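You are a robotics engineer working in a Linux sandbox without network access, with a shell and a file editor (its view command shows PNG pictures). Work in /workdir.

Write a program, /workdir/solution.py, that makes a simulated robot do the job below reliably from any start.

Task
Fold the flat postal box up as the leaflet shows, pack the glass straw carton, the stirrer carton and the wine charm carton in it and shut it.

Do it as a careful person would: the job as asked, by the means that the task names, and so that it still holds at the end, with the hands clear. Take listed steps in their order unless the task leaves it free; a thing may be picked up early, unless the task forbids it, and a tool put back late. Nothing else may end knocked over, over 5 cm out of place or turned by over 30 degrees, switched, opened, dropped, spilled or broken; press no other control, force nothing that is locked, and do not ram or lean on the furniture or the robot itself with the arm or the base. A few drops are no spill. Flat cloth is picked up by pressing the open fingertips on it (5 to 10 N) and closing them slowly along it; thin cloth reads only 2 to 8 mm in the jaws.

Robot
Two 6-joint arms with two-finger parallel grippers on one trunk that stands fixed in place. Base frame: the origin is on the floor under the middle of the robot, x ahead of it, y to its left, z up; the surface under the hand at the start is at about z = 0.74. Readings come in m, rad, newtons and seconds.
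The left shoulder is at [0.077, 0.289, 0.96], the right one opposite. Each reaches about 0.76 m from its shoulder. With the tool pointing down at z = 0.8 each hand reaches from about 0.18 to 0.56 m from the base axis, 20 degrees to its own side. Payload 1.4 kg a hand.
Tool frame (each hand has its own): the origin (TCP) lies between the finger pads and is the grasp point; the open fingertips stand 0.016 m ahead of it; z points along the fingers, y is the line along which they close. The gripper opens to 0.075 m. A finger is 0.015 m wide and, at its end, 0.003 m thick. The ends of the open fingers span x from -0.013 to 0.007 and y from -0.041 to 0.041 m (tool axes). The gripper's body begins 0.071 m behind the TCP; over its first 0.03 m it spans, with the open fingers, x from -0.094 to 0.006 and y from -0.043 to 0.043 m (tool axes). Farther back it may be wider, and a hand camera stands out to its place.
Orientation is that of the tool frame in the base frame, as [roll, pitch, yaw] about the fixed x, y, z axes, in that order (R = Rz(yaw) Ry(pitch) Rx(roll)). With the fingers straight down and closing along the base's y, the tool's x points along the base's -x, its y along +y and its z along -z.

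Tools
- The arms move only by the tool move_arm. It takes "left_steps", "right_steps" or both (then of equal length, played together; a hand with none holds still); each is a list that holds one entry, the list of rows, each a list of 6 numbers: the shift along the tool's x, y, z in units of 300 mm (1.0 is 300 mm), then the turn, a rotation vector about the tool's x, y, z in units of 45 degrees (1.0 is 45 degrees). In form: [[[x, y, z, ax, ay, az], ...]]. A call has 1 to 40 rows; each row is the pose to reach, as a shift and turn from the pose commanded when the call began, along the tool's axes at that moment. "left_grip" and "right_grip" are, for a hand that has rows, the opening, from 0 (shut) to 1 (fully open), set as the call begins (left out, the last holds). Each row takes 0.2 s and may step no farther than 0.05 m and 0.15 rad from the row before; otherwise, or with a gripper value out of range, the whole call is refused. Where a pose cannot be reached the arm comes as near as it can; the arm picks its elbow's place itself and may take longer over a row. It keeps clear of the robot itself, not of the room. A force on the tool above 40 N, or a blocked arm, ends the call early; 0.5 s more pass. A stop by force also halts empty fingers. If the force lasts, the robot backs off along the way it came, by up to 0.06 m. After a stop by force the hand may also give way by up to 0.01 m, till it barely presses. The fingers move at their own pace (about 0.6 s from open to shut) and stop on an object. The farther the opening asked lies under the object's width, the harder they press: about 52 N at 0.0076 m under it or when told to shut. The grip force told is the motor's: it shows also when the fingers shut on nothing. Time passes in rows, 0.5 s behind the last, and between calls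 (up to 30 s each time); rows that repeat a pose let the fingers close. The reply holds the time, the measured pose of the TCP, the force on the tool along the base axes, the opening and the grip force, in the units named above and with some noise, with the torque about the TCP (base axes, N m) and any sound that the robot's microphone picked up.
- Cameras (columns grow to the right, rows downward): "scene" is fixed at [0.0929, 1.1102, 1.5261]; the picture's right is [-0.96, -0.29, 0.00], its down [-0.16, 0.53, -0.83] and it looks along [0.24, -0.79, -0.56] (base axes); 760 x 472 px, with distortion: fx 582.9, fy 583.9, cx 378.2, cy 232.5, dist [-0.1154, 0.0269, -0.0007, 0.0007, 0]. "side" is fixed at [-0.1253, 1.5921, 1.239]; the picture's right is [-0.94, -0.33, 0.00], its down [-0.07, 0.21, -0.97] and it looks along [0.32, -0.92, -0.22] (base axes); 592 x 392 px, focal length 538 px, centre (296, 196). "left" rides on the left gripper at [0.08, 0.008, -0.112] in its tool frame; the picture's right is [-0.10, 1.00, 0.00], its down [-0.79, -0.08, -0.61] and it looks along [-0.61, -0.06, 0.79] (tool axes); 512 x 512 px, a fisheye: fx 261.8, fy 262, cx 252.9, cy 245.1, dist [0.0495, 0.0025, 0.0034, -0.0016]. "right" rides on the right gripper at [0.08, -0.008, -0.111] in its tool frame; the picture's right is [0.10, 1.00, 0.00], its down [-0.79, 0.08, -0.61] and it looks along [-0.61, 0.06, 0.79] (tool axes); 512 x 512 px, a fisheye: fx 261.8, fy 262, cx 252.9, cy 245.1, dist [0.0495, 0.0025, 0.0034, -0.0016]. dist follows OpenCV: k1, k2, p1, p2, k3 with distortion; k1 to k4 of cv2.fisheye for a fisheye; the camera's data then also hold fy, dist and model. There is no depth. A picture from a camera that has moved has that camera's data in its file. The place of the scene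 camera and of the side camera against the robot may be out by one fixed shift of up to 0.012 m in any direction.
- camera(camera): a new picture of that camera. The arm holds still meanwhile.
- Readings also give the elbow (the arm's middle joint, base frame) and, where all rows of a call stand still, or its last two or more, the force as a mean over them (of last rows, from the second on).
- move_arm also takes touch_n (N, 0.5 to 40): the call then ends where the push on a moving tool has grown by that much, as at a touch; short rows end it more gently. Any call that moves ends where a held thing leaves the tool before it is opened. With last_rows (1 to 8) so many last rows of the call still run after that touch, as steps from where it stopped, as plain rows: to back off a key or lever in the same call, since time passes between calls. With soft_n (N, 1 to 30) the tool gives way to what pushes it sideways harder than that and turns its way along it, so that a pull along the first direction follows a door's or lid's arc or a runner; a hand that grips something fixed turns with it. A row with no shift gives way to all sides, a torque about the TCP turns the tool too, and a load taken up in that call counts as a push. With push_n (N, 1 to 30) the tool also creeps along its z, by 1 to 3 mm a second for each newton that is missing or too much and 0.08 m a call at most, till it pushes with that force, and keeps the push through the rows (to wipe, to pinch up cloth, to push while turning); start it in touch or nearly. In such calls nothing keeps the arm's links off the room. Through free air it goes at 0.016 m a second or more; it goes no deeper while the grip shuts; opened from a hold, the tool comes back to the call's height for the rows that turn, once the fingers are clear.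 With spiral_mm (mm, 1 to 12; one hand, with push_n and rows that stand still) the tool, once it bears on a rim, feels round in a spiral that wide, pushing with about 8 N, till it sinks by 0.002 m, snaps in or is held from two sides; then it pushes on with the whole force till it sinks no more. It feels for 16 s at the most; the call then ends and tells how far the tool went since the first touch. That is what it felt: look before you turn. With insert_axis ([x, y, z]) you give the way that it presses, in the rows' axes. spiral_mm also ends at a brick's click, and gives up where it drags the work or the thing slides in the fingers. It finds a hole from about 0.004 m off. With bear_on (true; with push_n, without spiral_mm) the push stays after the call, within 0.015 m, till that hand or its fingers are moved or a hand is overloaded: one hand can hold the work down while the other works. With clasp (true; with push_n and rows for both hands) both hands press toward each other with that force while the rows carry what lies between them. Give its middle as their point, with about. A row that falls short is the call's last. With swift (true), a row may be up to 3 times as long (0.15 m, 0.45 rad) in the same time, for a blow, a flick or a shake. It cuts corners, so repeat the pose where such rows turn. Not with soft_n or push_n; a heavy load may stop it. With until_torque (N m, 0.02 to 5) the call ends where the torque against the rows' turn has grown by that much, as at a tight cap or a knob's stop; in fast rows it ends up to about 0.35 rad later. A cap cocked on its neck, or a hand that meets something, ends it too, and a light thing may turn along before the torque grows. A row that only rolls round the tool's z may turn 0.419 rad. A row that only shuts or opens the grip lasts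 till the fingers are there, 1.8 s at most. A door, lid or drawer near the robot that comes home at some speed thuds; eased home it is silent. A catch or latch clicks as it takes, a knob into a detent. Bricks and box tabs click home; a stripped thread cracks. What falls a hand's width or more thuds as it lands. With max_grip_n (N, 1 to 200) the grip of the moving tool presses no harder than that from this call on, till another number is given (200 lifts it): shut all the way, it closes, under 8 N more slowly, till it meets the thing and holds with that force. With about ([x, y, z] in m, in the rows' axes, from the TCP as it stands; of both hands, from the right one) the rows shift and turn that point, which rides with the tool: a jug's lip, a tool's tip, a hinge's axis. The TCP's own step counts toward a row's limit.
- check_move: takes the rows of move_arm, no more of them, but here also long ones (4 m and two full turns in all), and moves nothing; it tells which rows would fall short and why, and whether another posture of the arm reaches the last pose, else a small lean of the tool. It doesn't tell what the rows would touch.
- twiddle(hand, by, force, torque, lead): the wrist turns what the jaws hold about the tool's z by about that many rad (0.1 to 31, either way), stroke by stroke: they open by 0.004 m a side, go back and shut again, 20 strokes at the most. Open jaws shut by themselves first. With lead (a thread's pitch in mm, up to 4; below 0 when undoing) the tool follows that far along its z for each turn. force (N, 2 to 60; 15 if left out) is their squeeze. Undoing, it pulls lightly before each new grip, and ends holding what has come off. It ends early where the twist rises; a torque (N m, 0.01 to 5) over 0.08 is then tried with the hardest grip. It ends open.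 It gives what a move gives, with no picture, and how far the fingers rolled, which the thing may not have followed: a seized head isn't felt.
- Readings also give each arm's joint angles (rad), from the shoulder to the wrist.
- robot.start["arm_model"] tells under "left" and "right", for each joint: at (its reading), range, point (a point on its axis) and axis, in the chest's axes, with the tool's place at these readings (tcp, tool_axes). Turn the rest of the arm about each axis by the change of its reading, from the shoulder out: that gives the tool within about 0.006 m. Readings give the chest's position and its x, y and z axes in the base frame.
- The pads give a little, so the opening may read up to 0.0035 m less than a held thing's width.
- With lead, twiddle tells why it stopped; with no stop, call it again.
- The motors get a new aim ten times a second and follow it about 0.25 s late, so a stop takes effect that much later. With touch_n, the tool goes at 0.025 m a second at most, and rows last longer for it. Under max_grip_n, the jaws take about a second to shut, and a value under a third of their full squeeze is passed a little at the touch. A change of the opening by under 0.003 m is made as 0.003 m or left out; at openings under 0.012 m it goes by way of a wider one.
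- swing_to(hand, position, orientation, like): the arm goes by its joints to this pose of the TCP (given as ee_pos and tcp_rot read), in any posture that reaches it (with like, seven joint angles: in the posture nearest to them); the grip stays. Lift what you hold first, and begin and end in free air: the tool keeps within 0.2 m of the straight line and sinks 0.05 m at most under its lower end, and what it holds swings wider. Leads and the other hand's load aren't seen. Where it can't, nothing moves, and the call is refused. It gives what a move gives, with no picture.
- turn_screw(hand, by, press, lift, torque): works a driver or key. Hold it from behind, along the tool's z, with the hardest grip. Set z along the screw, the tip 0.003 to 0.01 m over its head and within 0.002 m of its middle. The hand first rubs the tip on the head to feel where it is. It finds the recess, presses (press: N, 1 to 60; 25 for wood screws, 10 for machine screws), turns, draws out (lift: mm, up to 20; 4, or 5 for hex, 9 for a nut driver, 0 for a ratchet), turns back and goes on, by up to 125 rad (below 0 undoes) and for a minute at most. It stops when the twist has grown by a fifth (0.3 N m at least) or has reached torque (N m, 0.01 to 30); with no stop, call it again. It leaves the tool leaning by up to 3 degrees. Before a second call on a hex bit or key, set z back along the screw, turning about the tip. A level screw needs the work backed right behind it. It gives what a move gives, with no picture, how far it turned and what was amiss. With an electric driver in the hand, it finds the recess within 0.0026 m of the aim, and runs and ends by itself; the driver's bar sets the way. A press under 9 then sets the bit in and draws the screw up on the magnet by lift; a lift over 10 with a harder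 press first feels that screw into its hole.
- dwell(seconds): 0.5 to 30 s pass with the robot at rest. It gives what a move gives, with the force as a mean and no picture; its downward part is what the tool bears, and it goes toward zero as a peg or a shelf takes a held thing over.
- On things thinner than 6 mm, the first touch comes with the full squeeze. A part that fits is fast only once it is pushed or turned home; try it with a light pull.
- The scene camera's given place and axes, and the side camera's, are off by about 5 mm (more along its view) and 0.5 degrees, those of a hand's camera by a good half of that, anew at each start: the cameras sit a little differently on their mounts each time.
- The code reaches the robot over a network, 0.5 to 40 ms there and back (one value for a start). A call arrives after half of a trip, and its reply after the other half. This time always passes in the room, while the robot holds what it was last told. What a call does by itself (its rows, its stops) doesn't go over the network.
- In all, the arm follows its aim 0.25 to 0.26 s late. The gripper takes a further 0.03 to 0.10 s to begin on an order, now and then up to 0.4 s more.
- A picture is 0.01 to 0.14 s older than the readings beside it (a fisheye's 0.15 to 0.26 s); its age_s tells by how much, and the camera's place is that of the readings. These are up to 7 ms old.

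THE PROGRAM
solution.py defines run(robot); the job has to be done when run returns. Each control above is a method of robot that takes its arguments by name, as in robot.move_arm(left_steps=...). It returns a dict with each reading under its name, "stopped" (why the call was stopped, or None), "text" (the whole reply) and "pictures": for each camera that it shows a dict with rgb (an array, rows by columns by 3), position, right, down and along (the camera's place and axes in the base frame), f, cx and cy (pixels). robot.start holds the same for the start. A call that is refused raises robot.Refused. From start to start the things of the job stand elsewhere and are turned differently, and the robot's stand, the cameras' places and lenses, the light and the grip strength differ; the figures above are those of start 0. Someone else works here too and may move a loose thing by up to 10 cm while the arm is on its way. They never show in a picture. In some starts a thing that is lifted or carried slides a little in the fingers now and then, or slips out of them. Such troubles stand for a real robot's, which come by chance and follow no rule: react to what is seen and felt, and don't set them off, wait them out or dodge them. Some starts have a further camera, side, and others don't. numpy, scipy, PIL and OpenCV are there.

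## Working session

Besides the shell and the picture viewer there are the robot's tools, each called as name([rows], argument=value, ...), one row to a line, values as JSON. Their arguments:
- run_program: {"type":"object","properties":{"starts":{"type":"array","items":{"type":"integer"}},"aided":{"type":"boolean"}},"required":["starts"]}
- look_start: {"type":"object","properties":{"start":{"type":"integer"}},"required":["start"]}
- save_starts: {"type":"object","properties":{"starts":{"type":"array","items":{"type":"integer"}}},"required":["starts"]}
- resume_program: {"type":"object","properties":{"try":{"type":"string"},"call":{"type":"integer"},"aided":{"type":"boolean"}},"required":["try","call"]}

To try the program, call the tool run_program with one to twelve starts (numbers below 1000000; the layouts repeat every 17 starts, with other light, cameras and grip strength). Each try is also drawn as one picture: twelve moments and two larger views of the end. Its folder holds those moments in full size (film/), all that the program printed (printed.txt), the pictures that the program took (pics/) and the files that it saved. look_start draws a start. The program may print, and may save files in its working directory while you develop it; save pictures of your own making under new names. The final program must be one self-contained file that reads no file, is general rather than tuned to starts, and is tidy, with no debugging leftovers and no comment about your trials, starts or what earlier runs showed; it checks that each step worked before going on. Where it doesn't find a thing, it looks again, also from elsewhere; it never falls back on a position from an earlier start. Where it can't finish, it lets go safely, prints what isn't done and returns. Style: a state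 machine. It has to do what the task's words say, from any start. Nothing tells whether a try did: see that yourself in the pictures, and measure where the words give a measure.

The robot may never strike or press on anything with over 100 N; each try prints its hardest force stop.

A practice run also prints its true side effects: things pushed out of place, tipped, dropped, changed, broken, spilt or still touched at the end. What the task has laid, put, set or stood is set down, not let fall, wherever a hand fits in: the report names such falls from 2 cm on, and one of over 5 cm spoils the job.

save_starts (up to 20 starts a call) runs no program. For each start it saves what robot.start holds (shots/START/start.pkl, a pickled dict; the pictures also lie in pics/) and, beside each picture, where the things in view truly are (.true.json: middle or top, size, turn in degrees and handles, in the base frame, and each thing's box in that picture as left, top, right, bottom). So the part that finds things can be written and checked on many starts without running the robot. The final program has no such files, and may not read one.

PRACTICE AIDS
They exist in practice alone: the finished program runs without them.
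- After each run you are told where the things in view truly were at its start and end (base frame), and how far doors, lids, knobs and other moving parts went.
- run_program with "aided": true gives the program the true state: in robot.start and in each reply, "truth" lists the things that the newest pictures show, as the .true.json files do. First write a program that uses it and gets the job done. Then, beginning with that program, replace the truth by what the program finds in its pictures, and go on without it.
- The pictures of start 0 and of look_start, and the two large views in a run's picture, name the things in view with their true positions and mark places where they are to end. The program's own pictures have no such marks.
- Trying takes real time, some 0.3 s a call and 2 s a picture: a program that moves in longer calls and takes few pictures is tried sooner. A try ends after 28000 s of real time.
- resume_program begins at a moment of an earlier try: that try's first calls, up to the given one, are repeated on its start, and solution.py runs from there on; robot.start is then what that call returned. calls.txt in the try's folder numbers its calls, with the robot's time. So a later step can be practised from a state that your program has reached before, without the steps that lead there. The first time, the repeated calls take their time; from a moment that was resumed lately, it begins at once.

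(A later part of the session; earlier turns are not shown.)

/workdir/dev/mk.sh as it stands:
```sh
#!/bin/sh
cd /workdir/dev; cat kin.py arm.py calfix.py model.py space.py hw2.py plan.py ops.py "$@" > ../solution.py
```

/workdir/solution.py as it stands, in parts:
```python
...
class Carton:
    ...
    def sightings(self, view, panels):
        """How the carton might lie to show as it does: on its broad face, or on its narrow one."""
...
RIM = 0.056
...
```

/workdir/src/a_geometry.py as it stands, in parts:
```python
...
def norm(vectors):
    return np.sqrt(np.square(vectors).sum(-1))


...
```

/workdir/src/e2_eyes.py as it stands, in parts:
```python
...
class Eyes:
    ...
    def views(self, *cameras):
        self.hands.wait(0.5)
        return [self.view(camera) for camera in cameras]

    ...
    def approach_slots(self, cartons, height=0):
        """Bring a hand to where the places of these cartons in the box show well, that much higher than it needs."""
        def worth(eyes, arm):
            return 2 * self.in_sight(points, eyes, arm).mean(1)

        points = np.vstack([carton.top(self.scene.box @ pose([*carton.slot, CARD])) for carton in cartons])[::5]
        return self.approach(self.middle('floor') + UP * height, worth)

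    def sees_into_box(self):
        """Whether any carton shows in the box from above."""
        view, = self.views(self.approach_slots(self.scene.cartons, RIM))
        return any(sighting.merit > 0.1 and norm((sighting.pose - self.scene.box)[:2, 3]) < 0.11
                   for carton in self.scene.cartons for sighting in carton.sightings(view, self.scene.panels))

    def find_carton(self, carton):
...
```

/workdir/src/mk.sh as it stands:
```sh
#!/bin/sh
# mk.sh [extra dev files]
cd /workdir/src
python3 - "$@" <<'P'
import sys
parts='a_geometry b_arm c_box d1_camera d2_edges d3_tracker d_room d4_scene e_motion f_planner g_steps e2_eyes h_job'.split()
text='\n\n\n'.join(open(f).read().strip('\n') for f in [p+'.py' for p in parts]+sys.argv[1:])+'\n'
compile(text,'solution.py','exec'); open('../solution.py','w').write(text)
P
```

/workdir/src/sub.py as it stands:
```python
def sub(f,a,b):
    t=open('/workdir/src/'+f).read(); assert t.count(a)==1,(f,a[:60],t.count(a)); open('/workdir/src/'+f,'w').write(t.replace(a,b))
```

```bash
cd /workdir/src; cat h_job.py
```

```text
# ======================================================================== the job

UNDONE = {'survey': 'the blank was not found', 'fold_sides': 'the sides are not folded up',
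          'fold_ears': 'the ears are not folded in', 'fold_front': 'the front wall is not rolled over the ears',
          'latch_front': 'its tabs are not home', 'fold_wings': "the lid's wings are not folded",
          'fold_back': 'the back wall is not raised', 'fold_flap': "the lid's flap is not folded",
          'pack': 'the cartons are not all packed', 'shut': 'the lid is not shut', 'check_lid': 'the lid is not shut',
          'reopen': 'the lid is not shut', 'finish': 'the hands are not clear'}
LATCHED = {**dict.fromkeys(SIDES + EARS[:2], 90), 'front': 90, 'top': 87, 'inner': 93}
SPRUNG, AJAR, SHUT = (dict(zip(('back', 'lid', 'flap'), row)) for row in ((44, 46, 80), (86, 78, 94), (88, 93, 87)))
LIFTED = 17.5       # from this angle on, a fingertip gets under the edge of a side or a wing


class Job:
    """The state machine. Each state checks what is seen, does one step if need be, and names the next state."""

    def __init__(self, robot):
        self.scene = Scene(robot.start)
        self.hands = Hands(robot, self.scene)
        self.eyes = Eyes(self.hands, self.scene)
        self.tracker, self.tries, self.troubles = self.scene.tracker, Counter(), Counter()
        self.stage, self.last_step, self.handled, self.lid_went_down = self.survey, None, (), False

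    @property
    def angles(self):
        return self.scene.angles

    # ---- the states

    def survey(self):
        self.eyes.survey()
        return self.fold_sides

    def fold_sides(self):
        waiting = [name for name in SIDES if self.angles[name] < 84]
        if not waiting:
            return self.fold_ears
        name = max(waiting, key=self.ease) if len(waiting) > 1 else waiting[0]
        step = self.lift_edge if self.too_low(name) else self.sweep
        step(name)
        return self.fold_sides

    def fold_ears(self):
        for name in EARS:
            if self.angles[name] < 88:
                self.bend(name, partial(ear_bending, name))
                return self.fold_ears
        return self.fold_front

    def fold_front(self):
        if self.angles['front'] > 80 and self.angles['top'] + self.angles['inner'] > 165:
            return self.latch_front
        if self.angles['front'] < 9:
            self.bend('front', front_tipping)
        else:
            self.roll_front()
        return self.fold_front

    def latch_front(self):
        if self.last_step != 'seating the front wall':
            self.seat_front()
        elif self.hands.heard.count('click') >= 2:
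            self.tracker.fix(LATCHED)
            return self.fold_wings
        elif self.tries['clamping the front wall'] >= 3:
            print('The front wall stands, but its two tabs were not both heard to click home.')
            return self.fold_wings
        else:
            self.clamp_front()
        return self.fold_front

    def fold_wings(self):
        for name in WINGS:
            if self.angles[name] < 90:
                step = self.lift_edge if self.too_low(name) else self.sweep
                step(name)
                return self.fold_wings
        return self.fold_back

    def fold_back(self):
        if self.angles['back'] > 25:
            return self.fold_flap
        self.raise_back()
        return self.fold_back

    def fold_flap(self):
        if self.angles['flap'] > 75:
            return self.pack
        self.bend('flap', flap_bending)
        return self.fold_flap

    def pack(self):
        for carton in self.scene.cartons:
            if carton.berth is None:
                self.pack_carton(carton)
                return self.pack
        return self.shut

    def shut(self):
        self.shut_lid()
        return self.check_lid

    def check_lid(self):
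        """The lid is shut if it was felt to go all the way down and is seen to stay there."""
        self.tracker.assume(SPRUNG)
        if self.eyes.sees_into_box():
            self.review(SPRUNG)
            return self.reopen
        self.tracker.assume(AJAR)
        self.review(SHUT if self.lid_went_down else {})
        return self.finish if self.lid_went_down and self.angles['back'] + self.angles['lid'] > 173 else self.shut

    def reopen(self):
        """Straighten the lid, and lay those cartons anew that are long enough to be in the flap's way."""
        if self.angles['lid'] > 35:
            self.raise_back()
            return self.reopen
        for carton in self.scene.others(None):
            if carton.size[0] > 0.1:
                carton.berth = None
        return self.fold_flap

    def finish(self):
        for hand in SIDE:
            self.hands.park(hand)

    def recover(self):
        """Let go, get clear and see anew what the last step has done."""
        self.get_clear()
        if self.stage not in (self.survey, self.check_lid):
            self.tracker.expect({name: self.angles[name] + self.angles['inner'] * (name == 'top') for name in self.handled})
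            if self.tracker.lost:
                self.eyes.find_box()
            self.eyes.inspect()
        self.handled = ()
        return self.stage

    def give_up(self):
        undone = list(UNDONE)[list(UNDONE).index(self.stage.__name__):]
        with suppress(Trouble):
            self.get_clear()
            self.finish()
            undone.remove('finish')
        if undone:
            print('Not done:', '; '.join(dict.fromkeys(UNDONE[name] for name in undone)) + '.')

    def run(self):
        state = self.survey
        while state:
            if state.__name__ in UNDONE:
                self.stage = state
            try:
                state = state()
            except Trouble as trouble:
                print(f'In state {state.__name__}: {trouble}.')
                self.troubles[self.stage.__name__] += 1
                hopeless = isinstance(trouble, Hopeless) or self.troubles[self.stage.__name__] > 10
                state = self.give_up if hopeless else self.recover

    # ---- what all steps share

    def count(self, what, most):
        self.tries[what] += 1
        if self.tries[what] > most:
            raise Hopeless(f'{what} did not work')

    def too_low(self, name):
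        """Whether a panel's edge has to be lifted further before a finger gets under it."""
        if self.last_step == f'folding {name}':
            return self.angles[name] < LIFTED + 9
        return self.angles[name] < LIFTED - 0.8 * max(self.tries[f'lifting {name}'] - 3, 0)

    def begin(self, what, most, make_step, handled):
        """Plan a step and take up its stances; returns the plan, the working hand and its path."""
        self.count(what, most)
        plan = self.prepare(make_step)
        hand, path = self.engage(plan)
        self.last_step, self.handled = what, handled
        return plan, hand, path

    def get_clear(self):
        """Set down what is carried, let go of the card and draw the hands back from it."""
        scene, hands = self.scene, self.hands
        for hand, arm in scene.arms.items():
            if scene.carried and arm.grip == 0 and abs(arm.opening - scene.carried.carton.size[1]) < 0.006:
                self.put_back(hand)
            if (panel_gaps(gripper_balls(arm.tool, arm.opening), scene.panels).min() < 0.03 or arm.point[2] < TABLE + 0.05):
                way = way_of(arm.tool)
                hands.move({hand: [way.shifted(UP * 0.002)]})
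                if arm.opening > arm.grip + 0.001 or arm.opening > 0.03:
                    hands.grip(hand, min(arm.opening + 0.022, WIDE))
                hands.move({hand: [way.withdrawn(0.03), way.withdrawn(0.04).shifted(UP * 0.05)]}, step=0.015)
        if scene.carried:
            scene.carried.carton.pose, scene.carried = None, None

    def prepare(self, make_step):
        """Plan a step; slide the box to a better place first if it cannot be done well where the box lies."""
        for slides_left in (3, 2, 1, 0):
            step = make_step(self.angles)
            plan = step.plan(self.scene.box, self.scene.room)
            worth = plan.score - 4 * effort(step.home, place_of(self.scene.box)) if plan else -np.inf
            if worth > 0.7 or not slides_left or not self.relocate(step, worth + 0.4):
                break
        if not plan:
            raise Trouble('the arms do not reach the box')
        return plan

    def relocate(self, step, least):
        """Bring the box toward a place where the step is worth at least so much; returns whether there is a way to."""
        grips = self.handles()
        if not grips and self.stage != self.fold_sides:
            return False
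        places = better_place(step, Ground(self.scene, turning=bool(grips)), least)
        choices = grips or Choices(floor_holds([((0.05, 0), 0)], 10, {}, self.angles), self.angles)
        slide = None if places is None else best_slide(choices, places, self.scene)
        if slide:
            self.count('sliding the box', 30)
            move = self.slide if grips else self.drag
            move(*slide)
        return bool(slide)

    def hover(self, stance):
        """Go to the first stop of a stance and look from there; returns its path for what was seen."""
        first = next(iter(stance.path(self.scene).values()))[0]
        self.hands.travel(stance.hand, first.way, first.opening)
        self.eyes.confirm(stance.hand)
        return stance.path(self.scene)

    def engage(self, plan):
        """Set the holding hand on the box, if there is one, and bring the working one over its work."""
        if plan.holder:
            self.hands.park(plan.worker.hand)
            self.hands.press(plan.holder.hand, self.hover(plan.holder)['hold'][0].way)
        else:
            self.hands.park(OTHER[plan.worker.hand])
        return plan.worker.hand, self.hover(plan.worker)

    def release(self, plan, expected):
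        """Take the holding hand off, and see to what angles the panels have sprung back."""
        if plan.holder:
            self.hands.lift(plan.holder.hand)
        self.review(expected)

    def review(self, expected):
        self.handled = ()
        self.tracker.expect(expected)
        self.eyes.inspect()

    def take(self, hand, path, force=200):
        self.hands.move({hand: ways_of(path['near'])}, step=0.012)
        self.hands.grip(hand, 0, force)
        if not 0.0008 < self.hands[hand].opening < 0.005:
            raise Trouble('the jaws missed the card')

    def let_go(self, hand, path):
        self.hands.move({hand: ways_of(path['ease'])}, step=0.012)
        self.hands.grip(hand, path['ease'][0].opening)
        self.hands.move({hand: ways_of(path['leave'])}, step=0.015)

    # ---- the steps

    def handles(self):
        """The grips by which the box can be slid from where it lies, or None."""
        names = [name for name in SIDES if self.angles[name] > LIFTED - 3]
        grips = names and handle_grips(names, self.angles)
        return grips if grips and grips.best(self.scene.box, self.scene.room) > -np.inf else None

    def ease(self, name):
        """How well a side can be lifted and folded where the blank lies, and how far it has come."""
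        steps = edge_lifting(name, self.angles), sweeping(name, {**self.angles, name: max(self.angles[name], 20)})
        plans = [step.plan(self.scene.box, self.scene.room) for step in steps]
        progress = min(self.angles[name], 20) / 20 - self.tries[f'folding {name}']
        return sum(plan.score if plan else -1 for plan in plans) + progress

    def drag(self, stance, places):
        """Take the blank along by the friction of the fingertips on its floor."""
        hand, path = self.engage(Plan(0, stance, None))
        way, start = path['hold'][0].way, place_of(self.scene.box)
        shifts = (places - start) * [1, 1, 0]
        self.hands.press(hand, way)
        try:
            self.hands.move({hand: [way.adjusted(shift, 4 * unit(shifts[-1])) for shift in shifts[1:]]}, step=0.008)
        finally:
            self.tracker.put(start + (self.hands[hand].point - way.point) * [1, 1, 0])
        self.hands.lift(hand)
        self.review({})

    def slide(self, stance, places):
        """Take the box along by a side."""
        hand, path = self.engage(Plan(0, stance, None))
        self.take(hand, path)
        name, grip = stance.option.detail, path['work'][-1].way.shifted().within(inverse(self.scene.box))
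        ways, self.handled = [grip.within(box) for box in on_table(places)], [name]
        try:
            self.hands.move({hand: [way.shifted(UP * 0.003) for way in ways] + ways[-1:]}, step=0.015, turn=0.08)
        finally:
            self.tracker.put(place_of(self.hands[hand].tool @ inverse(grip.tool)))
        self.let_go(hand, stance.path(self.scene))
        self.review({name: path['leave'][0].angles[name]})

    def lift_edge(self, name):
        plan, hand, _ = self.begin(f'lifting {name}', 14, partial(edge_lifting, name), [name])
        hands, lift, rest = self.hands, plan.worker.option.detail, max(self.angles[name], 0)

        def way(*arguments, **more):
            return lift.way(inside, *arguments, **more).within(self.scene.box)

        inside = lift.inside(0.069, rest)
        above = [way(-2.4, WIDE).shifted(UP * height) for height in (0.012, 0.005, 0.001)]
        hands.move({hand: above + [way(-2.4, WIDE, 2, -1), way(-2.4, WIDE, 14, -2)]})
        hands.grip(hand, 0, 5)
        if hands[hand].opening > 0.05:
            inside = lift.inside(hands[hand].opening, rest)
            for count, (angle, roll, opening, up) in enumerate(lift.rows(inside, rest)):
                pull = np.interp(angle, [25, 50], [6, 1.8])
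                hands.move({hand: [way(roll, opening, 24 * plan.worker.share, up, pull)]}, {hand: 0},
                           max_grip_n=11 + 0.4 * (count % 2))
                if hands[hand].opening < opening - 0.012:
                    hands.grip(hand, 0.9 * WIDE)
                    break
            else:
                hands.wait(3)
        else:
            angle, roll = rest, -2.4
            hands.move({hand: [way(roll, WIDE)]})
        hands.move({hand: [way(roll, WIDE, 3)]}, {hand: WIDE}, max_grip_n=200)
        hands.move({hand: [way(roll, WIDE), way(roll / 2, WIDE).shifted(UP * 0.06)]})
        self.release(plan, {name: max(rest_after(angle), rest)})

    def sweep(self, name):
        plan, hand, path = self.begin(f'folding {name}', 5, partial(sweeping, name), with_children(name))
        hands, expected = self.hands, {part: self.angles[part] for part in with_children(name)}
        hands.move({hand: ways_of(path['near'], path['work'][:1])}, step=0.008)
        if not hands.push_round(hand, path['work'], name):
            hands.lift(hand)
        else:
            if path['bear']:
                self.bear_down(hand, name, ways_of(path['bear']))
            else:
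                hands.wait(6)
            back = [stop.way.shifted() for stop in path['work'][-2::-1] if stop.angles[name] > 90 - 10 * (name in WINGS)]
            hands.move({hand: back + [back[-1].shifted(UP * 0.06)]})
            expected = {**dict.fromkeys(expected, -37), name: 91 if name in SIDES else 99}
        self.release(plan, expected)

    def bear_down(self, hand, name, ways):
        """Keep a side folded over for a while, with the force that keeps the fingertip on the last way."""
        crease, outward, _, _ = hinge(name, {})

        def angle(point):
            lever = apply(inverse(self.scene.box), point) - crease
            return azimuth([lever @ outward, lever[2]]) % 360

        share, end = 0.9, self.hands.time + 11
        self.hands.move({hand: ways[:1]}, step=0.008)
        while self.hands.time < end:
            self.hands.move({hand: [ways[-1].pushing(ways[-1].force * share)]})
            share = np.clip(share + 0.04 * (angle(ways[-1].point) + 3 - angle(self.hands[hand].point)), 0.3, 1.25)

    def bend(self, name, make_step):
        plan, hand, path = self.begin(f'bending {name}', 6, make_step, [name])
        self.take(hand, path)
        self.hands.move({hand: ways_of(path['work'])}, step=0.012, turn=0.08)
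        self.hands.wait(8)
        self.let_go(hand, path)
        self.release(plan, {name: path['leave'][0].angles[name]})

    def roll_front(self):
        plan, hand, path = self.begin('rolling the front wall', 4, rolling, ['front', 'top'])
        hands = self.hands
        hands.heard = ''
        for stop in path['near'] + path['work']:
            hands.move({hand: [stop.way]}, {hand: stop.opening}, step=0.008)
        hands.follow(hand, path['roll'], lambda stop: (0 if stop.way.torque.any() else 0.025, 0.008, 0.025), 0.005)
        last, box = path['roll'][-1].way.within(inverse(self.scene.box)), self.scene.box

        def astride(opening):
            at = TIP - Y * np.sign(last.axes[0, 1]) * opening / 2
            return Way([-0.0781, last.point[1], 0.007], last.axes, -UP * 3, at).within(box)

        hands.move({hand: [astride(0.04)]}, step=0.005)
        hands.lift(plan.holder.hand, 0.02)
        hands.park(plan.holder.hand)
        for opening in (0.03, 0.02, 0.012):
            hands.move({hand: [astride(opening)]}, {hand: opening}, step=0.005)
        self.tracker.put(place_of(box) + box[:3, 0] * 0.005)
        self.squeeze_front(hand)

    def clamp_front(self):
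        _, hand, path = self.begin('clamping the front wall', 5, clamping, ['front', 'top'])
        self.hands.move({hand: ways_of(path['near'], path['work'])}, step=0.012)
        self.squeeze_front(hand)

    def squeeze_front(self, hand):
        """Squeeze the inner wall's tabs over their slots, then stroke the wall down in a light grip till they click."""
        hands, arm = self.hands, self.hands[hand]
        for _ in range(4):
            hands.grip(hand, 0, 32)
            all_layers = 0.006 < arm.opening < 0.013
            hands.grip(hand, 0.0135)
            way = Way([*arm.point[:2], TABLE + 0.013], arm.way.axes, at=arm.way.at)
            hands.move({hand: [way]})
            hands.grip(hand, 0, 12)
            hands.move({hand: [way.pushing(-UP * 18)]})
            hands.move({hand: [way.shifted(arm.point - way.point)]})
            if hands.heard.count('click') >= 2 or not all_layers:
                break
        hands.grip(hand, 0.05)
        hands.lift(hand, 0.085)
        self.see_front(all_layers)

    def seat_front(self):
        _, hand, path = self.begin('seating the front wall', 8, seating, ['front'])
        self.hands.press(hand, path['hold'][0].way)
        self.hands.wait(2)
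        self.hands.lift(hand)
        self.see_front(True)

    def see_front(self, rolled):
        """See how the front wall stands; `rolled` tells that the inner wall should be hanging behind it."""
        if rolled:
            self.tracker.assume({'top': 86, 'inner': 94, 'ear_lf': 90, 'ear_rf': 90}, 1)
            self.review({'front': 90})
        if not rolled or self.angles['front'] < 80:
            self.review({'front': 50, 'top': 90, 'ear_lf': 95, 'ear_rf': 95})

    def raise_back(self):
        plan, hand, path = self.begin('raising the back wall', 5, back_raising, ['back', 'lid'])
        self.take(hand, path, 12)
        if self.hands.push_round(hand, path['work'], 'back', step=0.015, keep=0.8, most=4):
            self.hands.wait(6)
        self.let_go(hand, path)
        self.release(plan, {'back': max(self.angles['back'], 33), 'lid': path['leave'][0].angles['lid']})

    def carton_grips(self, carton):
        """The hand that takes a carton best, and its grips with their merits."""
        choices, best = picking(carton, self.scene), (-np.inf, None, [])
        for hand in SIDE if choices else ():
            fits = choices.fits(hand, self.scene.box, self.scene.room, 30)
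            scores = rating(fits.merits, fits.rooms) - 1.5
            if scores.max(initial=-np.inf) > best[0]:
                best = scores.max(), hand, [(choices.options[n].detail, score) for n, score in zip(fits.numbers, scores)]
        return best[1:]

    def pack_carton(self, carton):
        """Take a carton to its slot. One that has fallen into the box stays there if it cannot be taken."""
        scene, hands, what = self.scene, self.hands, f'packing the {carton.name}'
        self.count(what, 8)
        if carton.pose is None:
            self.eyes.find_carton(carton)
        hand, grips = self.carton_grips(carton)
        if scene.in_box(carton) and (not grips or self.tries[what] > 4):
            carton.berth = inverse(scene.box) @ carton.pose
            return
        if not grips:
            carton.pose = None
            raise Trouble(f'no hand reaches the {carton.name}')
        plan = self.prepare(partial(placing, hand, carton, grips, scene.bed(carton)))
        grip, opening = plan.worker.option.detail
        self.pick(hand, carton, grip, opening)
        hands.travel(hand, plan.worker.path(scene)['hover'][0].way)
        self.eyes.confirm(hand)
        goal = plan.worker.path(scene)['work'][-1].way.tool @ inverse(grip.tool)
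        self.set_down(hand, goal, scene.box[:3, :3] @ PAST_EARS)
        carton.berth = inverse(scene.box) @ carton.pose
        self.eyes.check_packed()

    def pick(self, hand, carton, grip, opening):
        hands = self.hands
        hands.park(OTHER[hand])
        hands.travel(hand, grip.within(carton.pose).shifted(UP * 0.08), opening)
        self.eyes.confirm_carton(hand, carton, self.tries[f'packing the {carton.name}'] < 4)
        way = grip.within(carton.pose)
        hands.move({hand: [way.shifted(UP * 0.03), way.shifted(UP * 0.012)]})
        hands.move({hand: [way]}, step=0.004)
        if hands[hand].point[2] > way.point[2] + 0.009:
            raise Trouble(f'the fingers have not come down beside the {carton.name}')
        hands.grip(hand, 0, 20)
        if abs(hands[hand].opening - carton.size[1]) > 0.005:
            raise Trouble(f'the jaws missed the {carton.name}')
        self.scene.pick_up(carton, grip)
        hands.move({hand: [way.shifted(UP * 0.01), way.shifted(UP * 0.08)]}, step=0.015)

    def set_down(self, hand, goal, aside=NOTHING):
        """Lower the carried carton to that pose till it rests, and let it go."""
        scene, hands, carton = self.scene, self.hands, self.scene.carried.carton
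        for phase in ('near', 'work'):
            scene.see_grip(*self.eyes.views(hand))
            stops = [stop for stop in lowering_stops(scene.carried.grip.within(goal), aside, 0, {}) if stop.phase == phase]
            hands.follow(hand, stops, lambda stop: (0.011, 0.011, 0.004))
            if hands[hand].point[2] > stops[-1].way.point[2] + 0.012:
                raise Trouble(f'the {carton.name} has caught on something')
        way = hands[hand].way
        hands.move({hand: [way.pushing(-UP * 3)]})
        carton.pose, scene.carried = goal, None
        hands.grip(hand, carton.size[1] + 0.005)
        hands.move({hand: [way.shifted(UP * 0.03), way.shifted(UP * 0.08)]}, step=0.012)

    def put_back(self, hand):
        carton, grip, _ = self.scene.carried
        self.hands.move({hand: [way_of(self.hands[hand].tool).shifted(UP * 0.04)]})
        self.hands.travel(hand, grip.within(carton.pose).shifted(UP * 0.08))
        self.set_down(hand, carton.pose)
        self.scene.note_cartons()

    def shut_lid(self):
        """Push the lid down. If something stops it, prod the flap inward, so that the lid springs open again."""
        def lead(*shifts):
            hands.move({guide: [on_rim.shifted(self.scene.box[:3, :3] @ [x, 0, z]) for x, z in shifts]}, step=0.01)

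        hands = self.hands
        for hand in SIDE:
            hands.grip(hand, max(hands[hand].grip, 0.022))
        plan, hand, path = self.begin('shutting the lid', 4, shutting, SHUT)
        self.stage, self.lid_went_down = self.check_lid, False
        guide, on_rim, last = plan.holder.hand, hands[plan.holder.hand].way, path['alone'][-1].way
        hands.move({hand: ways_of(path['near'], path['work'][:1])}, step=0.008)
        hands.follow(hand, path['work'][1:], lambda stop: (0.012, 0.01, 0.012), 0.01)
        hands.follow(hand, path['tuck'], lambda stop: (0.012, 0.01, 0.025))
        lead((0, 0), (0, 0.004), (-0.02, 0.01), (-0.06, 0.04))
        hands.follow(hand, path['alone'], lambda stop: (0.012, 0.01, 0.025))
        hands.move({hand: [last.pushing(-UP * 9)]})
        hands.wait(5)
        self.lid_went_down = hands[hand].point[2] < last.point[2] - 0.002
        hands.lift(hand, 0.1)
        if not self.lid_went_down:
            self.tracker.assume(SPRUNG)
            hands.park(hand)
            lead((-0.02, 0.012), (0.02, 0.012), (0.035, 0.08), (-0.02, 0.09))


def run(robot):
    Job(robot).run()
```

```bash
cd /workdir/src; cat v39.py; cat sub.py; cat d4_scene.py
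```

```text
exec(open('/workdir/src/voff.py').read())
import re
for d in sorted(sum([glob.glob('/workdir/runs/'+a+'*') for a in sys.argv[1:]],[])):
    run=d.split('/')[-1]; SN=pickle.load(open(d+'/snaps.pkl','rb')); S=sees(run)
    for m in re.finditer(r'\[(\d+)\] sees into box (\w+)',open(d+'/log.txt').read()):
        c=int(m[1]); e=[e for e in S if e[3]['call']==c][0]; k=SN[max(x for x in SN if x<=c)]
        sc=Scene(pickle.load(open('/workdir/shots/0/start.pkl','rb'))); sc.tracker.belief=Belief(*k['scene'][2]['tracker'][2]['belief']); sc.tracker.assume(dict(back=44,lid=46,flap=80))
        v=View(e[1],{**e[2],'rgb':rgb_of(e)},{h:arm_of(e,h) for h in SIDE},k['casts'][e[1]])
        print(run,m[2],[np.round([s.merit for s in c.sightings(v,sc.panels) if norm((s.pose-sc.box)[:2,3])<0.11],2) for c in sc.cartons])
def sub(f,a,b):
    t=open('/workdir/src/'+f).read(); assert t.count(a)==1,(f,a[:60],t.count(a)); open('/workdir/src/'+f,'w').write(t.replace(a,b))


# ======================================================================== the cartons

LYING_SPREAD = np.array([0.02, 0.02, 0.002, 0.002, 0.002, 0.3])
HELD_SPREAD = np.array([0.006, 0.002, 0.004, 0.01, 0.05, 0.01])
Sighting = namedtuple('Sighting', 'merit pose size')
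Load = namedtuple('Load', 'carton grip balls')


def silhouette(size, eye):
    """Points on the outline of a block that stands on the origin, as it is seen from `eye`."""
    facing = np.array([-1, 1])[:, None] * (eye - size * UP / 2) > size / 2
    points = []
    for axis, a, b in product(range(3), (0, 1), (0, 1)):
        first, second = (axis + 1) % 3, (axis + 2) % 3
        if facing[a, first] != facing[b, second]:
            shares = np.linspace(-0.42, 0.42, int(size[axis] / 0.01) + 3)
            points += [np.roll([share, a - 0.5, b - 0.5], axis) for share in shares]
    return (np.array(points) + UP / 2) * size


def unhidden(view, points, panels):
    """Which of the points neither an arm nor a panel hides."""
    rays = points - view.eye
    before_panels = cast(view.eye, unit(rays)[None], panels[None])[0][0] > norm(rays) - 0.008
    return before_panels & view.shows(shrunk(view.open, 2), view.project(points))


class Carton:
    """A carton is known by its hue. Its frame lies under its middle, with x along it.

    `slot` is its place in the box, and `berth` its pose in the box's frame once it has been packed.
    """

    def __init__(self, name, size, hues, slot):
        self.name, self.size, self.hues, self.slot = name, np.array(size), hues, slot
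        self.pose, self.berth = None, None

    def top(self, carton_pose):
        """Points all over its upper face."""
        return apply(carton_pose, np.mgrid[-0.45:0.45:12j, -0.35:0.35:4j, 1:2].reshape(3, -1).T * self.size)

    def gaps(self, points):
        local = apply(inverse(self.pose), points) - UP * self.size / 2
        return norm(np.maximum(np.abs(local) - self.size / 2, 0))

    def patches(self, view):
        """The patches of the carton's hue, closed over its print and over the parts that glare has washed out."""
        hue, strength = view.colours(0.7, GLARE_TINT)
        aside = np.radians(np.abs(wrap(hue - np.mean(self.hues))) - np.ptp(self.hues) / 2) * strength
        faint = view.open & (view.shade > 2.9) & (strength > 0.06) & (aside < 0.02) & (np.abs(hue - 55) > 33)
        mask = ndimage.binary_propagation(shrunk(faint & (strength > 0.2) & (aside < 0), 1), mask=shrunk(faint, 1))
        mask = joined(patches(shrunk(grown(mask, 4), 3), 60), mask)
        return [ndimage.binary_fill_holes(patch) for patch in patches(shrunk(grown(mask, 16), 16), 60)[:3]]

    def shows_at(self, carton_pose, view, panels):
        """Whether a view has the carton's hue on most of what it would show of it at that pose."""
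        points = self.top(carton_pose)
        pixels = view.project(points)[unhidden(view, points, panels)]
        return len(pixels) > 12 and view.shows(joined(self.patches(view), view.open), pixels).mean() > 0.6

    @staticmethod
    def fitted(view, patch, size, guess, spread, panels):
        """The pose near the guess at which a block's outline runs round the patch. The box's panels may hide it."""
        inside, outside = (cv2.distanceTransform(np.uint8(mask), cv2.DIST_L2, 5) for mask in (patch, ~patch))
        distances, step = blur(outside - inside, 1), np.zeros(6)
        for window in (20, 10, 6, 4, 3, 2, 2):
            poses = np.array([guess @ nudge((step + change) * spread) for change in 0.04 * np.eye(7, 6, -1)])
            points = apply(poses, silhouette(size, apply(inverse(poses[0]), view.eye)))
            seen, misses = unhidden(view, points[0], panels), sample(distances, view.project(points))
            slopes, weights = (misses[1:] - misses[0]) / 0.04, seen / (1 + (misses[0] / window) ** 2) ** 2
            step -= np.linalg.solve((slopes * weights) @ slopes.T + np.eye(6), (slopes * weights) @ misses[0] + step)
        hits = seen & (np.abs(misses[0]) < 2.5)
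        return Sighting(hits.mean() - 0.5 * (seen & ~hits).mean(), guess @ nudge(step * spread), size)

    def sightings(self, view, panels):
        """How the carton might lie to show as it does: on its broad face, or on its narrow one."""
        length, (height, width) = self.size[0], sorted(self.size[1:])
        for patch, size in product(self.patches(view), np.array([[length, width, height], [length, height, width]])):
            spots = view.on_level(np.argwhere(patch)[:, ::-1], TABLE + 0.003 + 0.7 * size[2])
            middle, (first, second), turn = cv2.minAreaRect(np.float32(spots[:, :2] * 1000))
            guess = pose(np.r_[middle, 3] / 1000 + UP * TABLE, about(UP, turn + 90 * (first < second)))
            guesses = [guess] if max(first, second) > 400 * length else []
            if self.pose is not None and norm(self.pose[:2, 3] - guess[:2, 3]) < 0.04:
                guesses.append(on_table(place_of(self.pose)) @ pose(UP * 0.003))
            for guess in guesses:
                sighting = self.fitted(view, patch, size, guess, LYING_SPREAD, panels)
                yield sighting._replace(merit=sighting.merit - 0.15 * (size[2] > height) - norm(view.eye - guess[:3, 3]) / 5)


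# ======================================================================== all that is known

class Scene:
    """The arms, the box, the cartons and the room round them, as far as they have been seen."""

    def __init__(self, start):
        self.arms = {hand: Arm(hand, start) for hand in SIDE}
        self.tracker, self.carried = Tracker(self.arms), None
        self.cartons = [Carton('glass straw carton', (0.125, 0.04, 0.019), (155, 205), (0.013, 0)),
                        Carton('stirrer carton', (0.115, 0.034, 0.018), (-110, -27), (0.007, -0.05)),
                        Carton('wine charm carton', (0.075, 0.045, 0.02), (-24, 22), (0.01, 0.054))]
        self.furniture = self.room = Room(TALLEST, (0, 0.2))

    @property
    def box(self):
        return on_table(self.tracker.belief.state[PLACE])

    @property
    def angles(self):
        return angles_in(self.tracker.belief.state)

    @property
    def panels(self):
        return poses_in(self.tracker.belief.state)

    def find(self, carton, views, least_merit=0.35):
        """Place a carton where the best of the views shows it; returns whether any does."""
        sightings = [sighting for view in views for sighting in carton.sightings(view, self.panels)]
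        merit, found, size = max(sightings, key=lambda sighting: sighting.merit, default=(0, None, None))
        if merit < least_merit:
            return False
        place = place_of(found)
        if carton.pose is not None and carton.pose[:3, 0] @ found[:3, 0] < 0:
            place[2] += 180
        carton.pose, carton.size = on_table(place) @ pose(UP * 0.004), size
        self.note_cartons()
        return True

    def in_box(self, carton):
        if carton.pose is None or self.angles['front'] < 80:
            return False
        return (np.abs(apply(inverse(self.box), carton.pose[:3, 3])[:2]) < [0.06, 0.09]).all()

    def furnish(self, views):
        self.furniture = Room.carved([view for view in views if view.arm])
        middles = [carton.pose[:3, 3] for carton in self.cartons if carton.pose is not None]
        if middles:
            self.furniture = self.furniture.with_tray(np.mean(middles, 0))
        self.note_cartons()

    def others(self, carton):
        """The other cartons whose places are known; those that are packed go along with the box."""
        for other in self.cartons:
            if other.berth is not None:
                other.pose = self.box @ other.berth
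        return [other for other in self.cartons if other is not carton and other.pose is not None]

    def note_cartons(self):
        lying = self.others(self.carried and self.carried.carton)
        self.room = self.furniture.with_cartons([carton for carton in lying if not self.in_box(carton)])

    def bed(self, carton):
        """The height at which a carton comes to lie in its slot: on the floor, or on one that has fallen there."""
        outline = apply(self.box, carton.top(pose([*carton.slot, -0.01])))
        return CARD + max([other.size[2] for other in self.others(carton) if other.gaps(outline).min() < 0.008], default=0)

    def pick_up(self, carton, grip):
        balls = np.array(list(product((-0.4, 0, 0.4), (-0.3, 0.3), [0.5]))) * carton.size
        self.carried = Load(carton, grip, apply(inverse(grip.tool), balls))
        self.note_cartons()

    def see_grip(self, view):
        """Correct the grip for how far the carried carton has slid lengthwise in the jaws."""
        carton, grip, _ = self.carried
        guess = view.arm.tool @ inverse(grip.tool)
        sightings = [carton.fitted(view, patch, carton.size, guess, HELD_SPREAD, self.panels) for patch in carton.patches(view)]
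        best = max(sightings, key=lambda sighting: sighting.merit, default=None)
        if best and best.merit > 0.3:
            slid = (inverse(guess) @ best.pose)[0, 3]
            self.pick_up(carton, grip.shifted(-X * slid * (abs(slid) > 0.003)))
```

```bash
cd /workdir/src; python3 - <<'E'
from sub import sub
sub('e2_eyes.py','''        """Whether any carton shows in the box from above."""
        view, = self.views(self.approach_slots(self.scene.cartons, RIM))
        return any(sighting.merit > 0.1 and norm((sighting.pose - self.scene.box)[:2, 3]) < 0.11
                   for carton in self.scene.cartons for sighting in carton.sightings(view, self.scene.panels))
''','''        """Whether the cartons show in the box from above: two at least, since print on the lid may pass for one."""
        def shows(carton):
            return any(sighting.merit > 0.1 and norm((sighting.pose - self.scene.box)[:2, 3]) < 0.11
                       for sighting in carton.sightings(view, self.scene.panels))

        view, = self.views(self.approach_slots(self.scene.cartons, RIM))
        return sum(map(shows, self.scene.cartons)) >= 2
''')
E
./mk.sh; wc ../solution.py; awk 'length>120' ../solution.py | wc -l; cat a_geometry.py b_arm.py
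```

```text
  2918  17310 146354 ../solution.py
24
"""Fold a flat postal box, pack three cartons in it and shut it.

The parts, in their order: geometry, the arms, the model of the box, sight, motion,
the planner, the steps that it chooses among, and the state machine that does the job.
Lengths are in metres and forces in newtons; joints are in radians, other angles in degrees.
"""
import re
from collections import Counter, defaultdict, namedtuple
from contextlib import suppress
from copy import copy
from functools import cached_property, lru_cache, partial
from itertools import product

import cv2
import numpy as np
from scipy import ndimage
from scipy.spatial.distance import cdist
from scipy.spatial.transform import Rotation
from scipy.stats import siegelslopes

# ======================================================================== geometry

X, Y, UP = np.eye(3)
NOTHING = np.zeros(3)
TABLE = 0.74


class Trouble(Exception):
    """A step cannot go on as it was planned."""


class Hopeless(Trouble):
    """A step has been tried as often as makes sense."""


def norm(vectors):
    return np.sqrt(np.square(vectors).sum(-1))


def dot(a, b):
    return (a * b).sum(-1)


def unit(vectors):
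    return vectors / norm(vectors)[..., None]


def cross(a, b):
    a, b = np.asarray(a), np.asarray(b)
    return a[..., [1, 2, 0]] * b[..., [2, 0, 1]] - a[..., [2, 0, 1]] * b[..., [1, 2, 0]]


def rotation(vector):
    return cv2.Rodrigues(np.array(vector, float))[0]


def rotation_vector(axes):
    return cv2.Rodrigues(np.array(axes))[0].ravel()


def about(axis, degrees):
    return rotation(axis * np.radians(degrees))


def spin(axis, radians):
    """Rotations about the coordinate axis with that number, for an array of angles."""
    i, j = (axis + 1) % 3, (axis + 2) % 3
    axes = np.zeros(np.shape(radians) + (3, 3))
    axes[..., axis, axis] = 1
    axes[..., i, i] = axes[..., j, j] = np.cos(radians)
    axes[..., j, i] = np.sin(radians)
    axes[..., i, j] = -axes[..., j, i]
    return axes


def pose(point, axes=np.eye(3)):
    matrix = np.zeros(np.shape(point)[:-1] + (4, 4))
    matrix[..., :3, :3], matrix[..., :3, 3], matrix[..., 3, 3] = axes, point, 1
    return matrix


def nudge(change):
    """The pose that is given as a shift and a rotation vector."""
    return pose(change[:3], rotation(change[3:]))


def inverse(matrix):
    return np.linalg.inv(matrix)


def change_to(start, end):
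    """The shift and the rotation vector that lead from one pose to another, along the axes of the first."""
    change = inverse(start) @ end
    return np.r_[change[:3, 3], rotation_vector(change[:3, :3])]


def apply(matrix, points):
    """Carry one point or a list of points by a pose, or by each of an array of poses."""
    points = np.asarray(points, float)
    origin = matrix[..., :3, 3] if points.ndim == 1 else matrix[..., None, :3, 3]
    return points @ matrix[..., :3, :3].swapaxes(-1, -2) + origin


def frame(z, x):
    z = unit(z)
    x = unit(x - z * (x @ z))
    return np.column_stack([x, cross(z, x), z])


def on_table(place):
    """The pose of what lies on the table at (x, y, heading)."""
    place = np.asarray(place, float)
    return pose(place * [1, 1, 0] + UP * TABLE, spin(2, np.radians(place[..., 2])))


def azimuth(direction):
    return np.degrees(np.arctan2(direction[1], direction[0]))


def wrap(degrees):
    return (degrees + 180) % 360 - 180


def place_of(matrix):
    return np.array([matrix[0, 3], matrix[1, 3], azimuth(matrix[:3, 0])])


def effort(start, goals):
    """How far the outer parts of the box have to go between places."""
    return np.hypot(norm((goals - start)[..., :2]), np.radians(wrap((goals - start)[..., 2])) * 0.2)


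# ======================================================================== the arms

SIDE = {'left': 1, 'right': -1}
OTHER = {'left': 'right', 'right': 'left'}
SHOULDER = {hand: np.array([0.06, 0.3 * side, 0.96]) for hand, side in SIDE.items()}
LIMITS = np.array([[-2.58, -1.535, 0.035, -1.535, 0.035, -2.059],
                   [3.01, 2.059, 3.054, 1.535, 3.106, 2.059]])
UPPER_ARM, FOREARM, WRIST = 0.264, np.array([0.245, 0, 0.06]), 0.074
FLANGE, TOOL = about(Y, 90), np.array([0.044, 0, 0.1663])
TIP = np.array([0, 0, 0.015])
WIDE = 0.075
DOWN = frame(-UP, -X)

STIFFNESS = np.array([80, 80, 80, 11, 10.5, 10])            # N m per rad that the command is ahead
DRAG = np.array([4.5, 12.5, 9, 8, 8.5, 6]) * 1e-3           # rad by which friction keeps a joint behind
FLEX = np.array([1.5, 0.7, 0.7, 4.3, 2.8, 3]) * 1e-3        # rad per N m that the readings do not show
PLAY = np.array([3.3, 0.6, 0, 0.2, 1.1, 0.4]) * 1e-3        # rad of backlash
MASSES = np.array([1.3, 0.9, 0.45, 0.35, 0.65])

# An arm's faults: the zeros of its joints, then shift and turn of its shoulder and of its camera's mount.
USUAL_FAULTS = np.r_[np.zeros(8), -0.002, -0.002, -0.015, np.zeros(7)]
FAULT_SPREAD = np.r_[8, 14, 10, 33, 26, 30, 9, 3, 3, 4, 5, 2, 3, 2, 3, 5, 5, 5] * 1e-3

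Links = namedtuple('Links', 'shoulder elbow wrist centre wrist_axes tool')


def limit_margin(joints):
    return np.minimum(joints - LIMITS[0], LIMITS[1] - joints).min(-1)


def solve_arm(hand, tool):
    """The joints for tool poses, and how far these are from a limit (below 0: out of reach)."""
    side, axes = SIDE[hand], tool[..., :3, :3]
    centre = tool[..., :3, 3] - axes @ TOOL - SHOULDER[hand]
    swing = np.arctan2(centre[..., 1], centre[..., 0])
    local = spin(2, -swing) @ axes @ FLANGE.T
    pitch = (np.arctan2(-local[..., 2, 0], local[..., 0, 0]) + np.pi / 2) % (2 * np.pi) - np.pi / 2
    yaw = np.arcsin(np.clip(local[..., 1, 0], -1, 1))
    roll = np.arctan2(-local[..., 1, 2], local[..., 1, 1])
    out = norm(centre[..., :2]) - 0.02 - WRIST * np.cos(pitch)
    up = centre[..., 2] + WRIST * np.sin(pitch)
    span, forearm = np.hypot(out, up), norm(FOREARM)
    bend = np.arccos(np.clip((span ** 2 - UPPER_ARM ** 2 - forearm ** 2) / (2 * UPPER_ARM * forearm), -1, 1))
    lift = np.arctan2(out, up) - np.arctan2(forearm * np.sin(bend), UPPER_ARM + forearm * np.cos(bend))
    elbow = bend + np.arctan2(FOREARM[2], FOREARM[0])
    joints = np.stack([-side * swing, lift, elbow, pitch - lift - elbow + np.pi / 2,
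                       np.pi / 2 + side * yaw, -side * roll], -1)
    return joints, np.minimum(limit_margin(joints), (UPPER_ARM + forearm - 0.009 - span) * 10)


def links_at(hand, joints):
    side = SIDE[hand]
    swing, lift, elbow, pitch, yaw, roll = np.moveaxis(joints, -1, 0)
    base = spin(2, -side * swing)
    forearm = base @ spin(1, lift + elbow - np.pi / 2)
    wrist_axes = forearm @ spin(1, pitch)
    axes = wrist_axes @ spin(2, side * (yaw - np.pi / 2)) @ spin(0, -side * roll) @ FLANGE
    shoulder = SHOULDER[hand] + base[..., 0] * 0.02
    elbow = shoulder + (base @ spin(1, lift))[..., 2] * UPPER_ARM
    wrist = elbow + forearm @ FOREARM
    centre = wrist + wrist_axes[..., 0] * WRIST
    return Links(shoulder, elbow, wrist, centre, wrist_axes, pose(centre + axes @ TOOL, axes))


def joint_lines(hand, links):
    """The axes of the six joints, and a point on each."""
    side, level = SIDE[hand], links.wrist_axes[..., 1]
    axes = -side * UP, level, level, level, side * links.wrist_axes[..., 2], -side * links.tool[..., :3, 2]
    points = SHOULDER[hand], links.shoulder, links.elbow, links.wrist, links.centre, links.centre
    return np.stack(np.broadcast_arrays(*axes), -2), np.stack(np.broadcast_arrays(*points), -2)


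def jacobian(hand, joints):
    """One row for each joint: the shift and the turn that it gives the tool."""
    links = links_at(hand, joints)
    axes, points = joint_lines(hand, links)
    return np.concatenate([cross(axes, links.tool[..., None, :3, 3] - points), axes], -1)


def weight_torques(hand, joints):
    links = links_at(hand, joints)
    axes, points = joint_lines(hand, links)
    middles = np.vstack([(points[1:4] + points[2:5]) / 2, links.centre + links.tool[:3, 2] * 0.02,
                         apply(links.tool, [-0.038, 0, -0.09])])
    levers = np.array([MASSES[j:] @ (middles[j:] - points[j + 1]) for j in range(5)])
    return np.r_[0, (cross(levers, -9.81 * UP) * axes[1:]).sum(1)]


def shoulder_fault(hand, faults):
    turn = rotation(faults[9:12])
    return pose(SHOULDER[hand] + faults[6:9] - turn @ SHOULDER[hand], turn)


def true_tool(hand, faults, joints):
    return shoulder_fault(hand, faults) @ links_at(hand, joints + faults[:6]).tool


def _gripper_balls():
    """Rows of x, y, z, radius, and the side to which the ball goes as the jaws open."""
    balls = []
    for z, thickness, belly, count in ((0.013, 0.003, -0.005, 2), (0, 0.005, -0.016, 2), (-0.018, 0.009, -0.031, 3),
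                                       (-0.038, 0.016, -0.048, 4), (-0.056, 0.024, -0.05, 3)):
        radius = thickness / 2
        balls += [(x, side * radius, z, radius, side)
                  for x in np.linspace(belly + radius, 0.007 - radius, count) for side in (1, -1)]
    balls += [(x, y, -0.085, 0.019, 0) for x in (-0.078, -0.044, -0.01) for y in (-0.028, 0, 0.028)]
    balls += [(-0.044, 0, -0.12, 0.033, 0), (-0.044, 0, -0.16, 0.036, 0), (0.01, 0, -0.122, 0.012, 0),
              (0.04, 0, -0.122, 0.012, 0), (0.085, 0, -0.118, 0.024, 0)]
    return np.array(balls)


# For keeping clear, an arm is a set of balls: first the fingers, then the rest of the gripper, then the links.
GRIPPER = _gripper_balls()
FINGERS = np.count_nonzero(GRIPPER[:, 4])
RADII = np.r_[GRIPPER[:, 3], 0.035, 0.036, 0.04, [0.036] * 5, [0.045] * 3]
BULK = np.r_[0:FINGERS:3, FINGERS:len(RADII)]
GIRTH = RADII[BULK] + 0.005 * (BULK >= len(GRIPPER))


def gripper_balls(tool, opening):
    return apply(tool, GRIPPER[:, :3] + np.multiply.outer(opening / 2, GRIPPER[:, 4:] * Y))


def arm_balls(hand, joints, opening):
    shoulder, elbow, wrist, centre, wrist_axes, tool = links_at(hand, joints)
    knee = elbow + 0.03 * unit(elbow - (shoulder + wrist) / 2)
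    balls = [centre + wrist_axes[..., 2] * 0.05, (wrist + centre) / 2 + wrist_axes[..., 2] * 0.03, wrist]
    balls += [wrist + (knee - wrist) * share for share in np.linspace(0.15, 0.95, 5)]
    balls += [elbow + (shoulder - elbow) * share for share in (0, 0.18, 0.36)]
    return np.concatenate([gripper_balls(tool, opening), np.stack(balls, -2)], -2)


def apart(arms, others):
    """The gap between each arm of `arms` (..., balls, 3) and the nearest of all the `others`."""
    balls, others = arms[..., BULK, :], others[..., BULK, :].reshape(-1, 3)
    gaps = cdist(balls.reshape(-1, 3), others) - np.resize(GIRTH, len(others))
    return (gaps.min(1).reshape(balls.shape[:-1]) - GIRTH).min(-1)


class Way:
    """The tool's point `at` stands at `point`, with the tool's `axes`, and pushes with `force` and `torque`."""

    def __init__(self, point, axes, force=NOTHING, at=TIP, torque=NOTHING):
        self.point, self.axes, self.force, self.at, self.torque = np.array(point, float), axes, force, at, torque

    @property
    def tool(self):
        return pose(self.point - self.axes @ self.at, self.axes)

    @property
    def wrench(self):
        return np.concatenate([self.force, cross(self.axes @ self.at, self.force) + self.torque])

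    def within(self, matrix):
        axes = matrix[:3, :3]
        return Way(apply(matrix, self.point), axes @ self.axes, axes @ self.force, self.at, axes @ self.torque)

    def shifted(self, shift=NOTHING):
        """This way, shifted and without its push."""
        return Way(self.point + shift, self.axes, at=self.at)

    def pushing(self, force):
        return Way(self.point, self.axes, force, self.at)

    def adjusted(self, shift, force=NOTHING):
        return Way(self.point + shift, self.axes, self.force + force, self.at, self.torque)

    def withdrawn(self, distance):
        return self.shifted(-self.axes[:, 2] * distance)

    def toward(self, goal, share):
        point = apply(self.tool, goal.at)
        torque = self.torque + cross(self.point - point, self.force)
        axes = rotation(rotation_vector(goal.axes @ self.axes.T) * share) @ self.axes
        return Way(point + (goal.point - point) * share, axes, self.force + (goal.force - self.force) * share,
                   goal.at, torque + (goal.torque - torque) * share)

    def steps_to(self, goal, step, turn):
        """Ways up to the goal, of which none is far from the last or pushes much harder."""
        ramp = 1 if norm(self.force) < 1.5 and norm(goal.force) < 4.5 else 2.5
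        count = max(1, norm(goal.point - apply(self.tool, goal.at)) / step, norm(goal.force - self.force) / ramp,
                    norm(goal.tool[:3, 3] - self.tool[:3, 3]) / 0.03,
                    norm(rotation_vector(goal.axes @ self.axes.T)) / turn)
        count = int(np.ceil(count - 1e-6))
        return [self.toward(goal, (k + 1) / count) for k in range(count)]


def way_of(tool):
    return Way(apply(tool, TIP), tool[:3, :3])


class Arm:
    """Where an arm truly is, and what has to be commanded to bring it somewhere."""

    def __init__(self, hand, reply):
        self.hand, self.faults = hand, USUAL_FAULTS.copy()
        self.sense, self.grip = np.zeros(6), WIDE
        self.read(reply)
        self.forget_aim()

    def read(self, reply):
        axes = Rotation.from_euler('xyz', reply[self.hand + '_tcp_rot']).as_matrix()
        self.reading = pose(reply[self.hand + '_ee_pos'], axes)
        self.joints = solve_arm(self.hand, self.reading)[0]
        self.opening = reply[self.hand + '_opening']

    def forget_aim(self):
        """Take the readings for the command, as the robot does after a stop."""
        self.command, self.aimed, self.torques, self.adrift = self.reading, self.joints, np.zeros(6), True
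        self.way = way_of(self.tool)

    @property
    def bent_joints(self):
        return self.joints + FLEX * (weight_torques(self.hand, self.joints) - self.torques) - PLAY * self.sense

    @property
    def tool(self):
        return true_tool(self.hand, self.faults, self.bent_joints)

    @property
    def point(self):
        """Where the point of the tool that is being steered has got to."""
        return apply(self.tool, self.way.at)

    @property
    def balls(self):
        """The arm as it stands and as it is commanded: the robot keeps the other arm clear of both."""
        return arm_balls(self.hand, solve_arm(self.hand, np.array([self.way.tool, self.command]))[0], self.opening)

    @property
    def true_balls(self):
        balls = arm_balls(self.hand, self.bent_joints + self.faults[:6], self.opening)
        return apply(shoulder_fault(self.hand, self.faults), balls)

    def camera_correction(self, faults):
        """What carries the hand camera's pose, as it is given, to the true one."""
        return true_tool(self.hand, faults, self.bent_joints) @ nudge(faults[12:]) @ inverse(self.reading)

    def aim(self, way, sense=None):
        """The pose to command for a way; it makes up for the arm's faults, friction and give."""
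        joints = solve_arm(self.hand, inverse(shoulder_fault(self.hand, self.faults)) @ way.tool)[0] - self.faults[:6]
        self.torques = jacobian(self.hand, joints) @ way.wrench
        joints = joints - FLEX * (weight_torques(self.hand, joints) - self.torques)
        self.sense = np.clip(self.sense + ((joints - self.aimed) / 0.002 if sense is None else sense), -1, 1)
        self.aimed, self.way = joints, way
        return links_at(self.hand, joints + (DRAG + PLAY) * self.sense + self.torques / STIFFNESS).tool
```

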